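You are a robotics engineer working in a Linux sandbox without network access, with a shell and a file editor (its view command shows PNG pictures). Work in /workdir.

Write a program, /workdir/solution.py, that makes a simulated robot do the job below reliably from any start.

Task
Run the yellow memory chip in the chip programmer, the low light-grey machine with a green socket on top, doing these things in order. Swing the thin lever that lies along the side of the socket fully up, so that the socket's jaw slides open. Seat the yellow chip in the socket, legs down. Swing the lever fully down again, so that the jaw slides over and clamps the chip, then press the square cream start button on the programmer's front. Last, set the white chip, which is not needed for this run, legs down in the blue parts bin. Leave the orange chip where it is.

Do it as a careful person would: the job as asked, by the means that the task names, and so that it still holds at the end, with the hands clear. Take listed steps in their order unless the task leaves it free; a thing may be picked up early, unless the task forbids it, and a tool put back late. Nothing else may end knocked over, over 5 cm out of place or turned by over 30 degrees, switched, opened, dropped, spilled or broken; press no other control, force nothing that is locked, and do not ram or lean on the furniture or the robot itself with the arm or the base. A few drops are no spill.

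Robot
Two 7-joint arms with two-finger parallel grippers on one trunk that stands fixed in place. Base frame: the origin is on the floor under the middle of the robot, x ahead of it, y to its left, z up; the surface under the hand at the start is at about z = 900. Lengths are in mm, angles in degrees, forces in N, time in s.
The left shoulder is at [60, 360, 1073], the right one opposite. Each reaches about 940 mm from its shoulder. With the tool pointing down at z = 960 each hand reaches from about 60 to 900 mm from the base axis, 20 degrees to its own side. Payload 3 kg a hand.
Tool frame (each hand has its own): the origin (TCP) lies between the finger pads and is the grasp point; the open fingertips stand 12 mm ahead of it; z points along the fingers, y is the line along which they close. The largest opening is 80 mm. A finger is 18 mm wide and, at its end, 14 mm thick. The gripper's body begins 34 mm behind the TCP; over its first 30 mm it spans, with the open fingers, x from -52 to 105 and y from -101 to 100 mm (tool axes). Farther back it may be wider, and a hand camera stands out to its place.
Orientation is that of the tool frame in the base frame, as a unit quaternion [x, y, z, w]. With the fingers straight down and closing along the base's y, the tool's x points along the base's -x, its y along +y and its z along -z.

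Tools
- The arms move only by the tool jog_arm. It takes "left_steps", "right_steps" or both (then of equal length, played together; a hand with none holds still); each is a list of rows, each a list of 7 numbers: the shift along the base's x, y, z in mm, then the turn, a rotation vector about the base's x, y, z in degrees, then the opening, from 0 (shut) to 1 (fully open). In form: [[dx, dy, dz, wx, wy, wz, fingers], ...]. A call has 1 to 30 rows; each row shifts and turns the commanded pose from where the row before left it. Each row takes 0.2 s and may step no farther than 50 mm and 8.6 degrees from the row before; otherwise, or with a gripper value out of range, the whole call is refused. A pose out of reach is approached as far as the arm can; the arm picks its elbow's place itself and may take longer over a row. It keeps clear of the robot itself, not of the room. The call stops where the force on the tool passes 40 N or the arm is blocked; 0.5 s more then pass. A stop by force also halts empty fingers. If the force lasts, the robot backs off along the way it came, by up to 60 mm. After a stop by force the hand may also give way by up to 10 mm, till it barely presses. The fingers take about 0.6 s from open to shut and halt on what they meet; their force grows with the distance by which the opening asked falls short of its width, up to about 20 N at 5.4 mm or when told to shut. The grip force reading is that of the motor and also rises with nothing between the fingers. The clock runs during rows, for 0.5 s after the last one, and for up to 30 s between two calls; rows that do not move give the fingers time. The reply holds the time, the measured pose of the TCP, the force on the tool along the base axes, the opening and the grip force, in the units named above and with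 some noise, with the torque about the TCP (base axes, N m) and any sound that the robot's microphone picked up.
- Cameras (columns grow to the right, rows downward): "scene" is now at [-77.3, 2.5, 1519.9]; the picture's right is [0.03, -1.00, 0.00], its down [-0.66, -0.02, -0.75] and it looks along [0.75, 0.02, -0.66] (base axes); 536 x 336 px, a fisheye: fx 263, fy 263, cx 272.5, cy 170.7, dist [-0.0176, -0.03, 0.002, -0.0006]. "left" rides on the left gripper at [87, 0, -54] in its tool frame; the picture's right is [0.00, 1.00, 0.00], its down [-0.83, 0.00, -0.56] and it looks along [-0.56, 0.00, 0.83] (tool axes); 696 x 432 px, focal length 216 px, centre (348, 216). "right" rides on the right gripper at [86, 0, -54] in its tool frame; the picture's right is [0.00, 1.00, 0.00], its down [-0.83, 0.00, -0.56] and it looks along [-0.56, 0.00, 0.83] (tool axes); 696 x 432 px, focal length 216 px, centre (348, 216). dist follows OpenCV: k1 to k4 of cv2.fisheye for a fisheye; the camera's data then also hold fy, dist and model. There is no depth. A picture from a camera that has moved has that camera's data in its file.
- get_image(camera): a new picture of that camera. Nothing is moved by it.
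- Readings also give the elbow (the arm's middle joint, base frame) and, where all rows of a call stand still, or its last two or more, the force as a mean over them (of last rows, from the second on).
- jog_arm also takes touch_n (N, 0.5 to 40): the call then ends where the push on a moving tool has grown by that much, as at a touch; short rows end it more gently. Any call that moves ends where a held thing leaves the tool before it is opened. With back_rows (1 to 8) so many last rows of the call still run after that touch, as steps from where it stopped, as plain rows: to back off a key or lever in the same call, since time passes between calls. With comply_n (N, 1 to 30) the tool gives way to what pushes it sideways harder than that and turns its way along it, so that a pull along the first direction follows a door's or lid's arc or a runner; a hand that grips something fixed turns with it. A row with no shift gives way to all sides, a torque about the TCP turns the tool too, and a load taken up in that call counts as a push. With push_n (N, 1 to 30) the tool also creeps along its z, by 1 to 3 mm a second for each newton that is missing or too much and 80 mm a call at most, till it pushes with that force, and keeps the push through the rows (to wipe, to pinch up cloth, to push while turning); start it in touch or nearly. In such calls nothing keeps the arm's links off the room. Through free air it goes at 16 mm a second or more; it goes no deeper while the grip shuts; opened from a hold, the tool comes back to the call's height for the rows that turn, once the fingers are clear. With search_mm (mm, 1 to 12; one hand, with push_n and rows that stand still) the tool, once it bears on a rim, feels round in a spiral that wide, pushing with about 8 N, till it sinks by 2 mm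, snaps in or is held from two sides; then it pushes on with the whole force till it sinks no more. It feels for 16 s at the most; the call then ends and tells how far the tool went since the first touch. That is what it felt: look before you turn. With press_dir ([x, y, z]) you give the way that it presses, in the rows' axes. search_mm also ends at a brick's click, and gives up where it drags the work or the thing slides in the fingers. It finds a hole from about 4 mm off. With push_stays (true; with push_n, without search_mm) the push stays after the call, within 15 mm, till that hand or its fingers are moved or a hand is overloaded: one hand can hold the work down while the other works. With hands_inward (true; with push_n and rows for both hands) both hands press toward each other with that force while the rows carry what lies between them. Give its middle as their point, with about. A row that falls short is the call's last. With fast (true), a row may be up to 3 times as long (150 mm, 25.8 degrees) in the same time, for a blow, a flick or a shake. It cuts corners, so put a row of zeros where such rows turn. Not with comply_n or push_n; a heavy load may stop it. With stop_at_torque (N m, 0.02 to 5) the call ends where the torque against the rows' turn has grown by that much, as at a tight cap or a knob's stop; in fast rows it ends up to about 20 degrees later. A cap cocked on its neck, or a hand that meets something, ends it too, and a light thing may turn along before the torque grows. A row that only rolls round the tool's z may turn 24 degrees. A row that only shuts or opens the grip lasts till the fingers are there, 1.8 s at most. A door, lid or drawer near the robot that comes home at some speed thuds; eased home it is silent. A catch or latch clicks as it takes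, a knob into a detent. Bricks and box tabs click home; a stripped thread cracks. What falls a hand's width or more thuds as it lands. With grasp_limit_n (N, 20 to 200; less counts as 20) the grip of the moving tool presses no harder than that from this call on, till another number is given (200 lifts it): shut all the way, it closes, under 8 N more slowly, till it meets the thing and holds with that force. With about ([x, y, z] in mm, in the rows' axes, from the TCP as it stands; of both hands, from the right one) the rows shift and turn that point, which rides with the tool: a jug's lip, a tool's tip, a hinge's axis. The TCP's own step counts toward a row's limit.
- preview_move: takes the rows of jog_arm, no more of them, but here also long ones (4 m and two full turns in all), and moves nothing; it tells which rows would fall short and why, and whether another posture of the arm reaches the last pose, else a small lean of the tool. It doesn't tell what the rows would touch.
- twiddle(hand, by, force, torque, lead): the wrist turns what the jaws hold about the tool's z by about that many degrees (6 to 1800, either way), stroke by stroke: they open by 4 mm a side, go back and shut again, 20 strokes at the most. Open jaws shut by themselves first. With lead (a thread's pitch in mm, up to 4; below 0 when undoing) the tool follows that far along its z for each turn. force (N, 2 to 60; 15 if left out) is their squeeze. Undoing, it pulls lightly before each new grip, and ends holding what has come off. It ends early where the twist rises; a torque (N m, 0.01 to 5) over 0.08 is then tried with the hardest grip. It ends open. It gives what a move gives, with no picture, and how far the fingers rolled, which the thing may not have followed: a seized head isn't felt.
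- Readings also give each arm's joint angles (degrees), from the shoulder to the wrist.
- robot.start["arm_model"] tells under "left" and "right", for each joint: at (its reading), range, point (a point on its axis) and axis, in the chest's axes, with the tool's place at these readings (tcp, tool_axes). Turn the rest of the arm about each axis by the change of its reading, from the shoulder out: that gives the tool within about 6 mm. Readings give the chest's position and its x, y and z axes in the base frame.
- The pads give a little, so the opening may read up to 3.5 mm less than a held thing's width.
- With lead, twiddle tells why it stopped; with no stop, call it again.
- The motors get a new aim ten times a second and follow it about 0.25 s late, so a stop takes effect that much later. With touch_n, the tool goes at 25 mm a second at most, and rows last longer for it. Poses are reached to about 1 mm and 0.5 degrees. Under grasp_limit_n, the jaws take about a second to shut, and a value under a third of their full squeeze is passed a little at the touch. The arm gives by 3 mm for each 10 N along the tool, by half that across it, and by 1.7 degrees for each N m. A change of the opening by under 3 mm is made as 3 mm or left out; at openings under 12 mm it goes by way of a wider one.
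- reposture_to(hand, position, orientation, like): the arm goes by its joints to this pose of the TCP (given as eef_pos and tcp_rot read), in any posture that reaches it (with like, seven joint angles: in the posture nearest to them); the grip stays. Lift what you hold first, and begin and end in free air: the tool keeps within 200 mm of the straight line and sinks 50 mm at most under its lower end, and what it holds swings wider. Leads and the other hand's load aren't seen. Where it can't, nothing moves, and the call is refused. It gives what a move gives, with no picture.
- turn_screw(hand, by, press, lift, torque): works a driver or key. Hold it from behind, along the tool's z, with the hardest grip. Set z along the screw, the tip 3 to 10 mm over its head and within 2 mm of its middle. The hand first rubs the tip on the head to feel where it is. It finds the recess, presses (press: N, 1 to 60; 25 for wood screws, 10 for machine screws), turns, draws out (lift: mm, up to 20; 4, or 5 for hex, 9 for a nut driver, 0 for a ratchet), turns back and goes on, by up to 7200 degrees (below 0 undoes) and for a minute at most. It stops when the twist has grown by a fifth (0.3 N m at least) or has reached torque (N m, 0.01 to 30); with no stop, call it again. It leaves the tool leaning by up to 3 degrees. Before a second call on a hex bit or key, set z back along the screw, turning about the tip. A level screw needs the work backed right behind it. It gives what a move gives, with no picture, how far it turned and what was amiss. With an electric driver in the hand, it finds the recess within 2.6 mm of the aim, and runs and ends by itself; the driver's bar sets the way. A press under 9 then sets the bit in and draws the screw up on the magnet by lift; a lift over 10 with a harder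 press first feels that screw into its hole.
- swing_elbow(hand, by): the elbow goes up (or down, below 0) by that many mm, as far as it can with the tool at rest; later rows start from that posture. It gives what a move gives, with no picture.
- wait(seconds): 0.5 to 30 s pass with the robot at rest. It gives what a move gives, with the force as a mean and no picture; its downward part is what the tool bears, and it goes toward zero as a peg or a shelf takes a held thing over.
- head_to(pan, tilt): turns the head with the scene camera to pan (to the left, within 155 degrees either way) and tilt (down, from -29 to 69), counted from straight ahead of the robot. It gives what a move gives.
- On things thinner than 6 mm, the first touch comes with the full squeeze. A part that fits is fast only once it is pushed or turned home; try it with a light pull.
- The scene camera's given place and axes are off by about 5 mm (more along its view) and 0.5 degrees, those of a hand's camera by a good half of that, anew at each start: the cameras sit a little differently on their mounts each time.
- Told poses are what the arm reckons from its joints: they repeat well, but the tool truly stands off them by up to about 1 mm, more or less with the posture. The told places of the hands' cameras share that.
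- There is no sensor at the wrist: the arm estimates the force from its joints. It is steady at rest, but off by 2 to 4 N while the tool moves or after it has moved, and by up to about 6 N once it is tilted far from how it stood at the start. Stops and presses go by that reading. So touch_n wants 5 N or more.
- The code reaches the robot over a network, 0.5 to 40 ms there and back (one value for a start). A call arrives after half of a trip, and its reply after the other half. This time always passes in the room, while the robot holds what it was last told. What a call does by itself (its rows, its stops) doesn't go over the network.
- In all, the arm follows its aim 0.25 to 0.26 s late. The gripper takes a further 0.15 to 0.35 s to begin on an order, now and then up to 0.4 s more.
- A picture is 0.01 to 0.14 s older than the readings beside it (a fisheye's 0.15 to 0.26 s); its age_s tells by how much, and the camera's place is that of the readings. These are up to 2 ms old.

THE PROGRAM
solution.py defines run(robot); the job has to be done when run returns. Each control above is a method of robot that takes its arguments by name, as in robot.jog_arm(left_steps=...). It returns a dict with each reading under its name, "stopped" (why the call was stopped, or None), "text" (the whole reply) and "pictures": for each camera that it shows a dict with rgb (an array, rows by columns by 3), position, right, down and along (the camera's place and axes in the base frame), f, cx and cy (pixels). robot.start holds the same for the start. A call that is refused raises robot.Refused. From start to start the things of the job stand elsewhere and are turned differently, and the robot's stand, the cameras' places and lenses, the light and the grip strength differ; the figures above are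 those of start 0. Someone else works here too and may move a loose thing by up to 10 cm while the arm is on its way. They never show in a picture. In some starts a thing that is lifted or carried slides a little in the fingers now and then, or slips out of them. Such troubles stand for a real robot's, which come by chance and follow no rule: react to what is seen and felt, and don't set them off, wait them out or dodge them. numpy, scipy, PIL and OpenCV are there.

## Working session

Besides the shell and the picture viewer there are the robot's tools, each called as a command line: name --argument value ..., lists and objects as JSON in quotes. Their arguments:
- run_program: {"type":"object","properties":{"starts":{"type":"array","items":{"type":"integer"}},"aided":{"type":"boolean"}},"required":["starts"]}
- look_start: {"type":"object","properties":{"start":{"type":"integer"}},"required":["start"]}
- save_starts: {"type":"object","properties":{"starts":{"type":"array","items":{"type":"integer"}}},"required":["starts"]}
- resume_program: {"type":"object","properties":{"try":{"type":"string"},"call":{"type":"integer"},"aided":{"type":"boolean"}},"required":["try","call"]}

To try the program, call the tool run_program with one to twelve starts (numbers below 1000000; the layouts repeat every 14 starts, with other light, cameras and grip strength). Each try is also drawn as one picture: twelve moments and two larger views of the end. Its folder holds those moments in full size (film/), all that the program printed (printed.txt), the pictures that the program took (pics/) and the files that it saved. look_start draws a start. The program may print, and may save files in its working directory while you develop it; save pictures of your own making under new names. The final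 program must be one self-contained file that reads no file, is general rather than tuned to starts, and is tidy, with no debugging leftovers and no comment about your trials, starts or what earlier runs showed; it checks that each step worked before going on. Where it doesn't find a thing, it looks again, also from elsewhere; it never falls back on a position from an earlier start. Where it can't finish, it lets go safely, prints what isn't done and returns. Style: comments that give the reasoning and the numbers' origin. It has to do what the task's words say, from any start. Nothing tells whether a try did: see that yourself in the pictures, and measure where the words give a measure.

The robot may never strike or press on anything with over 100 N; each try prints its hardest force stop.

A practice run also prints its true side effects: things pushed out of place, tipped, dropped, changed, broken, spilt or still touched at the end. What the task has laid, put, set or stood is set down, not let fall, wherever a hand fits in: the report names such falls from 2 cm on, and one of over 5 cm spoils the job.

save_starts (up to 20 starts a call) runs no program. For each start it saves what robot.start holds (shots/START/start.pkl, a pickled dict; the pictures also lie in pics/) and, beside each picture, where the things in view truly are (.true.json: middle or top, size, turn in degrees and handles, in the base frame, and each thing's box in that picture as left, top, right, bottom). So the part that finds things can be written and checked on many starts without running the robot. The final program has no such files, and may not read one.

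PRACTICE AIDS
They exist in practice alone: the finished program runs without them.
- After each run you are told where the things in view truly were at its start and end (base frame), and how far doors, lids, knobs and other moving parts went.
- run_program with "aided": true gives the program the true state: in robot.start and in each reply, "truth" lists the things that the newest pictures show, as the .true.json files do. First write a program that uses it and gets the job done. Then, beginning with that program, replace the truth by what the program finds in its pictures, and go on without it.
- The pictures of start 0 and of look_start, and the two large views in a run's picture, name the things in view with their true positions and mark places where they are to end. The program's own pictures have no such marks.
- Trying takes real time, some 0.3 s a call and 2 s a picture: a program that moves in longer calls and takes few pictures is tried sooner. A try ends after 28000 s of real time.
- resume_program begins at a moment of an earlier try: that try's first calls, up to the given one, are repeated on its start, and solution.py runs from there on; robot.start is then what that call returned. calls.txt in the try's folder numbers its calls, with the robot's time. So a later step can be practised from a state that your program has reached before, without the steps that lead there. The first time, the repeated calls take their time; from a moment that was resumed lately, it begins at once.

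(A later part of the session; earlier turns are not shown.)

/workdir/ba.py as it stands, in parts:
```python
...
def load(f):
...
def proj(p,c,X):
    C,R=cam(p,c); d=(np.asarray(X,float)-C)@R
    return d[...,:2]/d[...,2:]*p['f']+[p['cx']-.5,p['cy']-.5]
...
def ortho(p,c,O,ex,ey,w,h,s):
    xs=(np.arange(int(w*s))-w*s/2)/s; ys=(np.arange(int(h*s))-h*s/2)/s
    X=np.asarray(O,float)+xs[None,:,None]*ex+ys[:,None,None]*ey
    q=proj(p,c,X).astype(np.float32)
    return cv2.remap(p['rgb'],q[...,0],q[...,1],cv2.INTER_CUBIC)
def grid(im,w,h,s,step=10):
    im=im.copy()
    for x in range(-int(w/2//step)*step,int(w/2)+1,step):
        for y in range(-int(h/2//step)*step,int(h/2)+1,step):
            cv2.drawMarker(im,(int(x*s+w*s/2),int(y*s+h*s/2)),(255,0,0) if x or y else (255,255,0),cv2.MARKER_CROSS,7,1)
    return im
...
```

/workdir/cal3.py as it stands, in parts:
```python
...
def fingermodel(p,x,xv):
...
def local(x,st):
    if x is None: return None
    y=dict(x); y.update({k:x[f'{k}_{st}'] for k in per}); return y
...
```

View /workdir/pics/v.png

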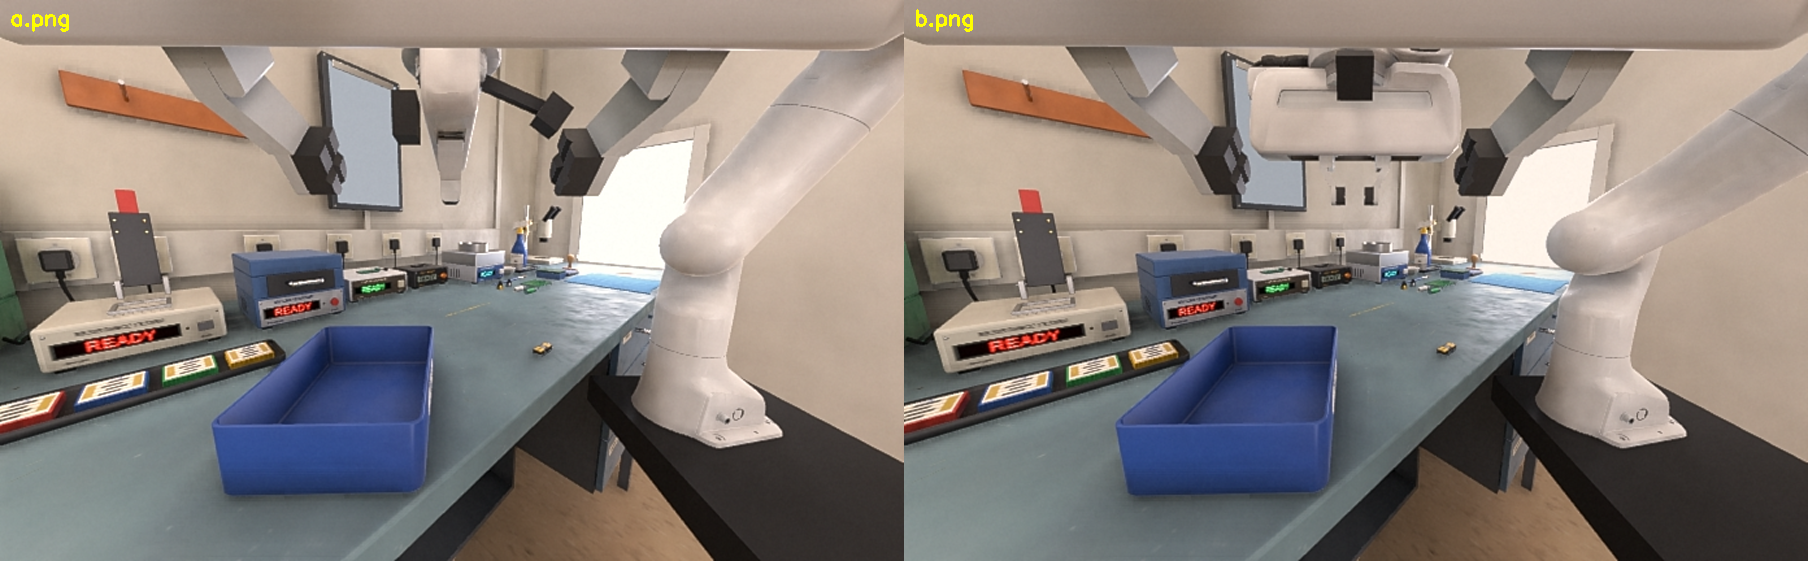

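```bash
cd /workdir; cat > t1.py <<'E'
from ba import *
ims=[]
for n in 'ab':
    p=load(f'runs/006_start4/{n}.pkl'); rd=p['reading']; O=np.array(rd['right_eef_pos']); R=Rot.from_quat(rd['right_tcp_rot']).as_matrix()
    if n=='a': im=ortho(p,np.zeros(6),O-40*R[:,2],R[:,0],R[:,2],260,140,3.5)
    else: im=ortho(p,np.zeros(6),O-40*R[:,2]+(-20 if n=='b' else 0)*R[:,0]*-1,R[:,1],R[:,2],260,140,3.5)
    print(R[:,0],O,p['position'])
    ims.append(grid(im,260,140,3.5,20))
cv2.imwrite('pics/v.png',np.hstack(ims)[:,:,::-1])
s=pickle.load(open('shots/0/start.pkl','rb'))
print(s.keys())
for h in('left','right'): print(h,[(j['at'],j['range']) for j in s['arm_model'][h]['joints']] if 'joints' in s['arm_model'][h] else s['arm_model'][h])
print({k:(v if k!='rgb' else 0) for k,v in s['pictures']['scene'].items()})
import json,glob
for st in range(14):
    T={}
    for f in glob.glob(f'shots/{st}/pics/*.true.json'):
        J=json.load(open(f)); J=J if isinstance(J,list) else J.get('things',J)
        for t in J: T[t['name']]=t
    B=T['parts bin']; Rb=Rot.from_euler('z',B['yaw'],degrees=True).as_matrix(); out=[]
    for nm in('boot','blank'):
        c=T.get(nm+' memory chip')
        if not c: out.append(None); continue
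        for d in(0,90):
            Rc=Rot.from_euler('z',c['yaw']+d,degrees=True).as_matrix()
            P=np.array([[x,y,0] for x in(-22,0,22) for y in np.linspace(-101,101,21)])@Rc.T+c['centre']
            q=np.abs((P-B['top'])@Rb)[:,:2]-[99,74]
            out.append(round(float((np.linalg.norm(np.maximum(q,0),axis=1)+np.minimum(q.max(1),0)).min())))
        out.append((c['centre'][:2],c['yaw']))
    print(st,out,B['top'][:2],B['yaw'])
E
python t1.py
```

```text
[-1.  0. -0.] [ 499.4 -150.3 1130.2] [ 499.6   128.26 1096.1 ]
[-0.  1. -0.] [ 499.2 -170.4 1129.8] [ 499.51  128.26 1096.1 ]
dict_keys(['stopped', 'text', 'time', 'left_eef_pos', 'left_tcp_rot', 'left_ft_force', 'left_torque', 'left_grip_width', 'left_gripper_force', 'left_joint angles', 'left_elbow', 'right_eef_pos', 'right_tcp_rot', 'right_ft_force', 'right_torque', 'right_grip_width', 'right_gripper_force', 'right_joint angles', 'right_elbow', 'chest position', 'chest axes', 'head pan, tilt', 'pictures', 'arm_model'])
left {'at': [38.5, 7.17, 1.93, 94.21, -0.25, 78.59, 40.52], 'range': [[-164.0, 164.0], [-99.0, 99.0], [-164.0, 164.0], [6.0, 174.0], [-164.0, 164.0], [-33.0, 179.0], [-209.0, 119.0]], 'point': [[60.0, 360.0, 0.0], [60.0, 360.0, 0.0], [90.9, 335.4, 313.5], [153.2, 282.3, 303.2], [452.2, 27.7, 308.4], [452.2, 27.7, 308.4], [519.2, -29.4, 201.4]], 'axis': [[0.0, 0.0, -1.0], [0.6225, 0.7826, 0.0], [-0.0977, 0.0777, -0.9922], [0.6483, 0.7613, -0.0042], [-0.7459, 0.6362, 0.1972], [0.649, 0.7608, 0.0001], [-0.0005, 0.0003, 1.0]], 'slides': [False, False, False, False, False, False, False], 'tcp': [519.2, -29.4, 101.4], 'tool_axes': [[-1.0, -0.0009, -0.0005], [-0.0009, 1.0, -0.0003], [0.0005, -0.0003, -1.0]]}
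right {'at': [-19.03, -30.41, -2.74, 131.34, -1.39, 79.04, -21.12], 'range': [[-164.0, 164.0], [-99.0, 99.0], [-164.0, 164.0], [6.0, 174.0], [-164.0, 164.0], [-33.0, 179.0], [-209.0, 119.0]], 'point': [[60.0, -360.0, 0.0], [60.0, -360.0, 0.0], [-91.2, -307.9, 272.5], [-25.3, -334.8, 314.2], [340.3, -478.2, 322.2], [340.3, -478.2, 322.2], [422.4, -509.8, 215.2]], 'axis': [[0.0, 0.0, 1.0], [0.326, 0.9454, 0.0], [-0.4785, 0.165, 0.8625], [0.3646, 0.9308, 0.0242], [0.9158, -0.3538, -0.1902], [0.3604, 0.9328, 0.0003], [0.0001, 0.0003, -1.0]], 'slides': [False, False, False, False, False, False, False], 'tcp': [422.4, -509.8, 115.2], 'tool_axes': [[-1.0, 0.0001, -0.0001], [0.0001, 1.0, 0.0003], [0.0001, 0.0003, -1.0]]}
{'position': array([ -77.3,    2.5, 1519.9]), 'right': array([ 0.03, -1.  ,  0.  ]), 'down': array([-0.66, -0.02, -0.75]), 'along': array([ 0.75,  0.02, -0.66]), 'f': 263.0, 'cx': 272.5, 'cy': 170.7, 'fy': 263.0, 'dist': array([-0.02, -0.03,  0.  , -0.  ]), 'model': 'fisheye', 'age_s': 0.22, 'rgb': 0}
0 [32, 75, ([363.0, -279.0], -100.0), 22, 46, ([658.0, 21.0], -45.0)] [577.0, -169.0] 12.0
1 [116, 57, ([354.0, -283.0], -135.0), 41, 25, ([638.0, 20.0], -55.0)] [593.0, -176.0] 32.0
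2 [24, 53, ([340.0, -277.0], -18.0), 125, 58, ([665.0, 33.0], -124.0)] [523.0, -173.0] 166.0
3 [139, 64, ([354.0, -283.0], -135.0), -8, 37, ([658.0, 21.0], -45.0)] [617.0, -164.0] -126.0
4 [129, 83, ([354.0, -283.0], -135.0), -23, 43, ([651.0, 37.0], 8.0)] [595.0, -139.0] -88.0
5 [166, 87, ([354.0, -283.0], -135.0), -26, 12, ([648.0, 28.0], -1.0)] [590.0, -109.0] 154.0
6 [112, 151, ([354.0, -288.0], 96.0), -33, 14, ([671.0, 31.0], 147.0)] [619.0, -123.0] -149.0
7 [17, 1, ([354.0, -283.0], -135.0), 76, 86, ([652.0, 6.0], 11.0)] [517.0, -227.0] -82.0
8 [190, 113, ([354.0, -283.0], -135.0), -49, 4, ([682.0, 21.0], 2.0)] [637.0, -126.0] -137.0
9 [20, 15, ([368.0, -270.0], 75.0), 165, 88, ([682.0, 19.0], -116.0)] [540.0, -204.0] -27.0
10 [-8, 53, ([311.0, -298.0], 79.0), 57, 133, ([622.0, -14.0], -45.0)] [514.0, -272.0] 41.0
11 [-26, 11, ([313.0, -296.0], -140.0), 135, 198, ([622.0, -14.0], -45.0)] [463.0, -314.0] 56.0
12 [-14, 53, ([329.0, -282.0], -52.0), 87, 163, ([643.0, 24.0], 143.0)] [481.0, -219.0] 120.0
13 [89, 27, ([354.0, -283.0], -135.0), 20, 42, ([662.0, 10.0], -177.0)] [557.0, -174.0] -146.0
```

View /workdir/pics/v.png

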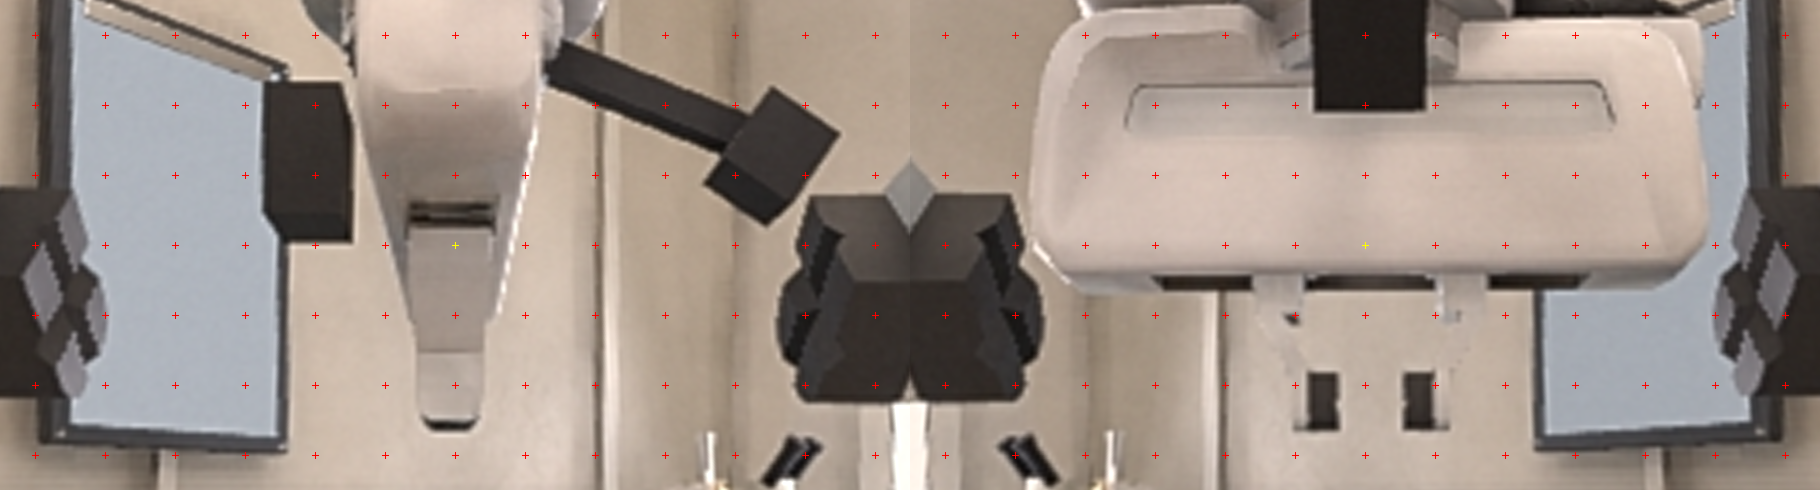

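```bash
cd /workdir; cat > t2.py <<'E'
from ba import *
import json,glob
rows=[]
for st in range(14):
    s=pickle.load(open(f'shots/{st}/start.pkl','rb')); T={}
    for f in glob.glob(f'shots/{st}/pics/*.true.json'):
        J=json.load(open(f)); J=J if isinstance(J,list) else J.get('things',J)
        for t in J: T[t['name']]=t
    col=[]; txt=''
    for nm in('boot memory chip','blank memory chip','test memory chip','chip socket'):
        best=None
        if nm in T:
            P=np.array(T[nm].get('centre') or T[nm]['top'])+[0,0,4.5]
            for h in('left','right'):
                p=s['pictures'][h]; p['R']=np.column_stack([p['right'],p['down'],p['along']]); q=proj(p,np.zeros(6),P); d=(P-p['position'])@p['along']
                if d>0 and 5<q[0]<690 and 5<q[1]<385 and (best is None or d<best[0]): best=(d,p)
        if best is None: col.append(np.zeros((128,128,3),np.uint8)); txt+=' '*30; continue
        a=np.radians(T[nm]['yaw']); e=np.array([np.cos(a),np.sin(a),0]); sz=64 if 'memory' in nm else 128
        im=ortho(best[1],np.zeros(6),P,e,np.cross(e,z),sz,sz,128/sz); 
        txt+='%4d %-25s'%(best[0],im[58:70,36:46].reshape(-1,3).mean(0).astype(int).tolist() if sz==64 else np.median(im[54:74,44:84].reshape(-1,3),0).astype(int).tolist())
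        col.append(im)
    print(st,txt)
    rows.append(np.vstack(col))
cv2.imwrite('pics/v.png',np.hstack(rows)[:,:,::-1])
E
python t2.py
```

```text
0  289 [189, 157, 62]            389 [232, 231, 231]           367 [186, 112, 70]            453 [44, 85, 73]             
1  254 [173, 151, 51]            413 [194, 205, 208]           403 [162, 109, 80]            424 [50, 103, 92]            
2  291 [133, 109, 28]            474 [185, 189, 190]                                         470 [25, 58, 51]             
3  270 [152, 135, 77]            442 [184, 184, 184]                                         438 [56, 101, 90]            
4  271 [190, 148, 59]            438 [210, 194, 181]                                         442 [62, 100, 83]            
5  277 [165, 134, 35]            443 [222, 219, 216]                                         446 [39, 77, 68]             
6  287 [178, 147, 50]            466 [190, 187, 188]           436 [158, 103, 77]            457 [52, 92, 84]             
7  258 [167, 140, 52]            425 [185, 183, 176]                                         427 [39, 77, 68]             
8  215 [120, 96, 38]             400 [183, 172, 161]           364 [157, 93, 57]             500 [43, 82, 69]             
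9  434 [36, 28, 13]              397 [188, 193, 199]                                         596 [44, 73, 63]             
10  297 [161, 130, 42]            383 [193, 190, 188]           361 [75, 68, 112]             470 [38, 70, 59]             
11  290 [149, 123, 48]            394 [193, 191, 189]           372 [111, 64, 40]             462 [60, 100, 89]            
12  402 [219, 183, 79]            409 [217, 213, 209]                                         417 [47, 83, 72]             
13  266 [177, 145, 38]            439 [229, 230, 231]                                         435 [47, 92, 81]             
```

View /workdir/pics/v.png

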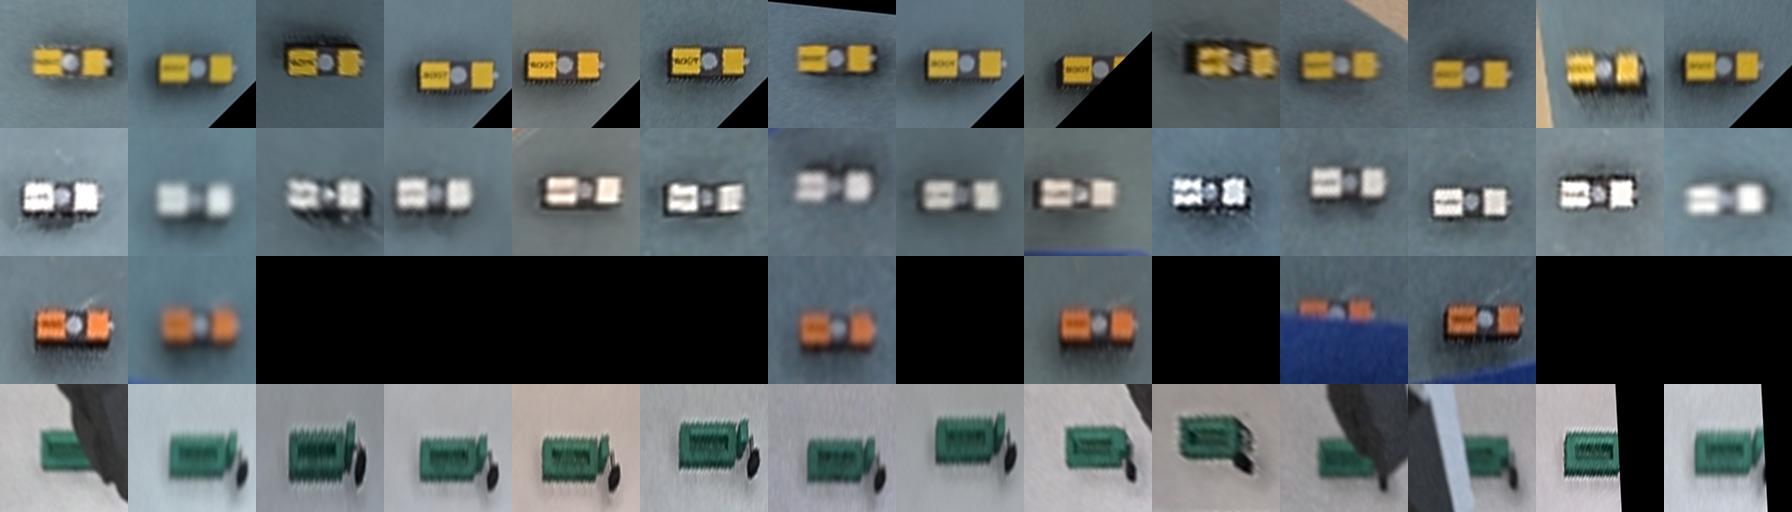

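```bash
cd /workdir; cat > t3.py <<'E'
from cal3 import *
X3=pickle.load(open('cal3.pkl','rb'))
print({k:round(float(x),2) for k,x in X3.items()})
ims=[]
for st,n in ((0,'s1'),(3,'c1')):
    p=load(f'runs/005_start{st}/{n}.pkl'); x=local(X3,st); c,X,T,N,pol,sw,tag=fingermodel(p,x,None)
    q=proj(p,c,X); S=3; im=cv2.resize(p['rgb'],None,fx=S,fy=S,interpolation=cv2.INTER_CUBIC)
    for a in q: cv2.circle(im,tuple(((a+.5)*S).astype(int).tolist()),1,(255,0,0),-1)
    ims.append(im[230*S:400*S,170*S:530*S]); print(p['reading']['right_grip_width'])
cv2.imwrite('pics/v.png',np.vstack(ims)[:,:,::-1])
E
python t3.py
```

```text
{'a': 17.92, 'b': 27.31, 'H': 4.25, 'pa': 10.23, 'pb': 19.42, 'y1': 8.08, 'y2': 7.91, 'y3': 6.93, 'y4': 6.97, 'x0_0': 742.66, 'y0_0': -671.58, 'z_0': 969.04, 'yaw0_0': -45.01, 'sw_0': 0.18, 'c0_0': 0.73, 'c1_0': 2.44, 'c2_0': -0.35, 'c3_0': 0.01, 'c4_0': 0.16, 'c5_0': 0.04, 'x0_3': 742.19, 'y0_3': -671.79, 'z_3': 969.09, 'yaw0_3': -45.16, 'sw_3': 0.11, 'c0_3': -0.8, 'c1_3': -1.17, 'c2_3': 0.95, 'c3_3': -0.39, 'c4_3': -0.25, 'c5_3': 0.22, 'x0_11': 707.07, 'y0_11': -707.68, 'z_11': 969.57, 'yaw0_11': -44.7, 'sw_11': 0.2, 'c0_11': -2.34, 'c1_11': 0.23, 'c2_11': 2.44, 'c3_11': -0.19, 'c4_11': 0.27, 'c5_11': -0.35}
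80.0
80.0
```

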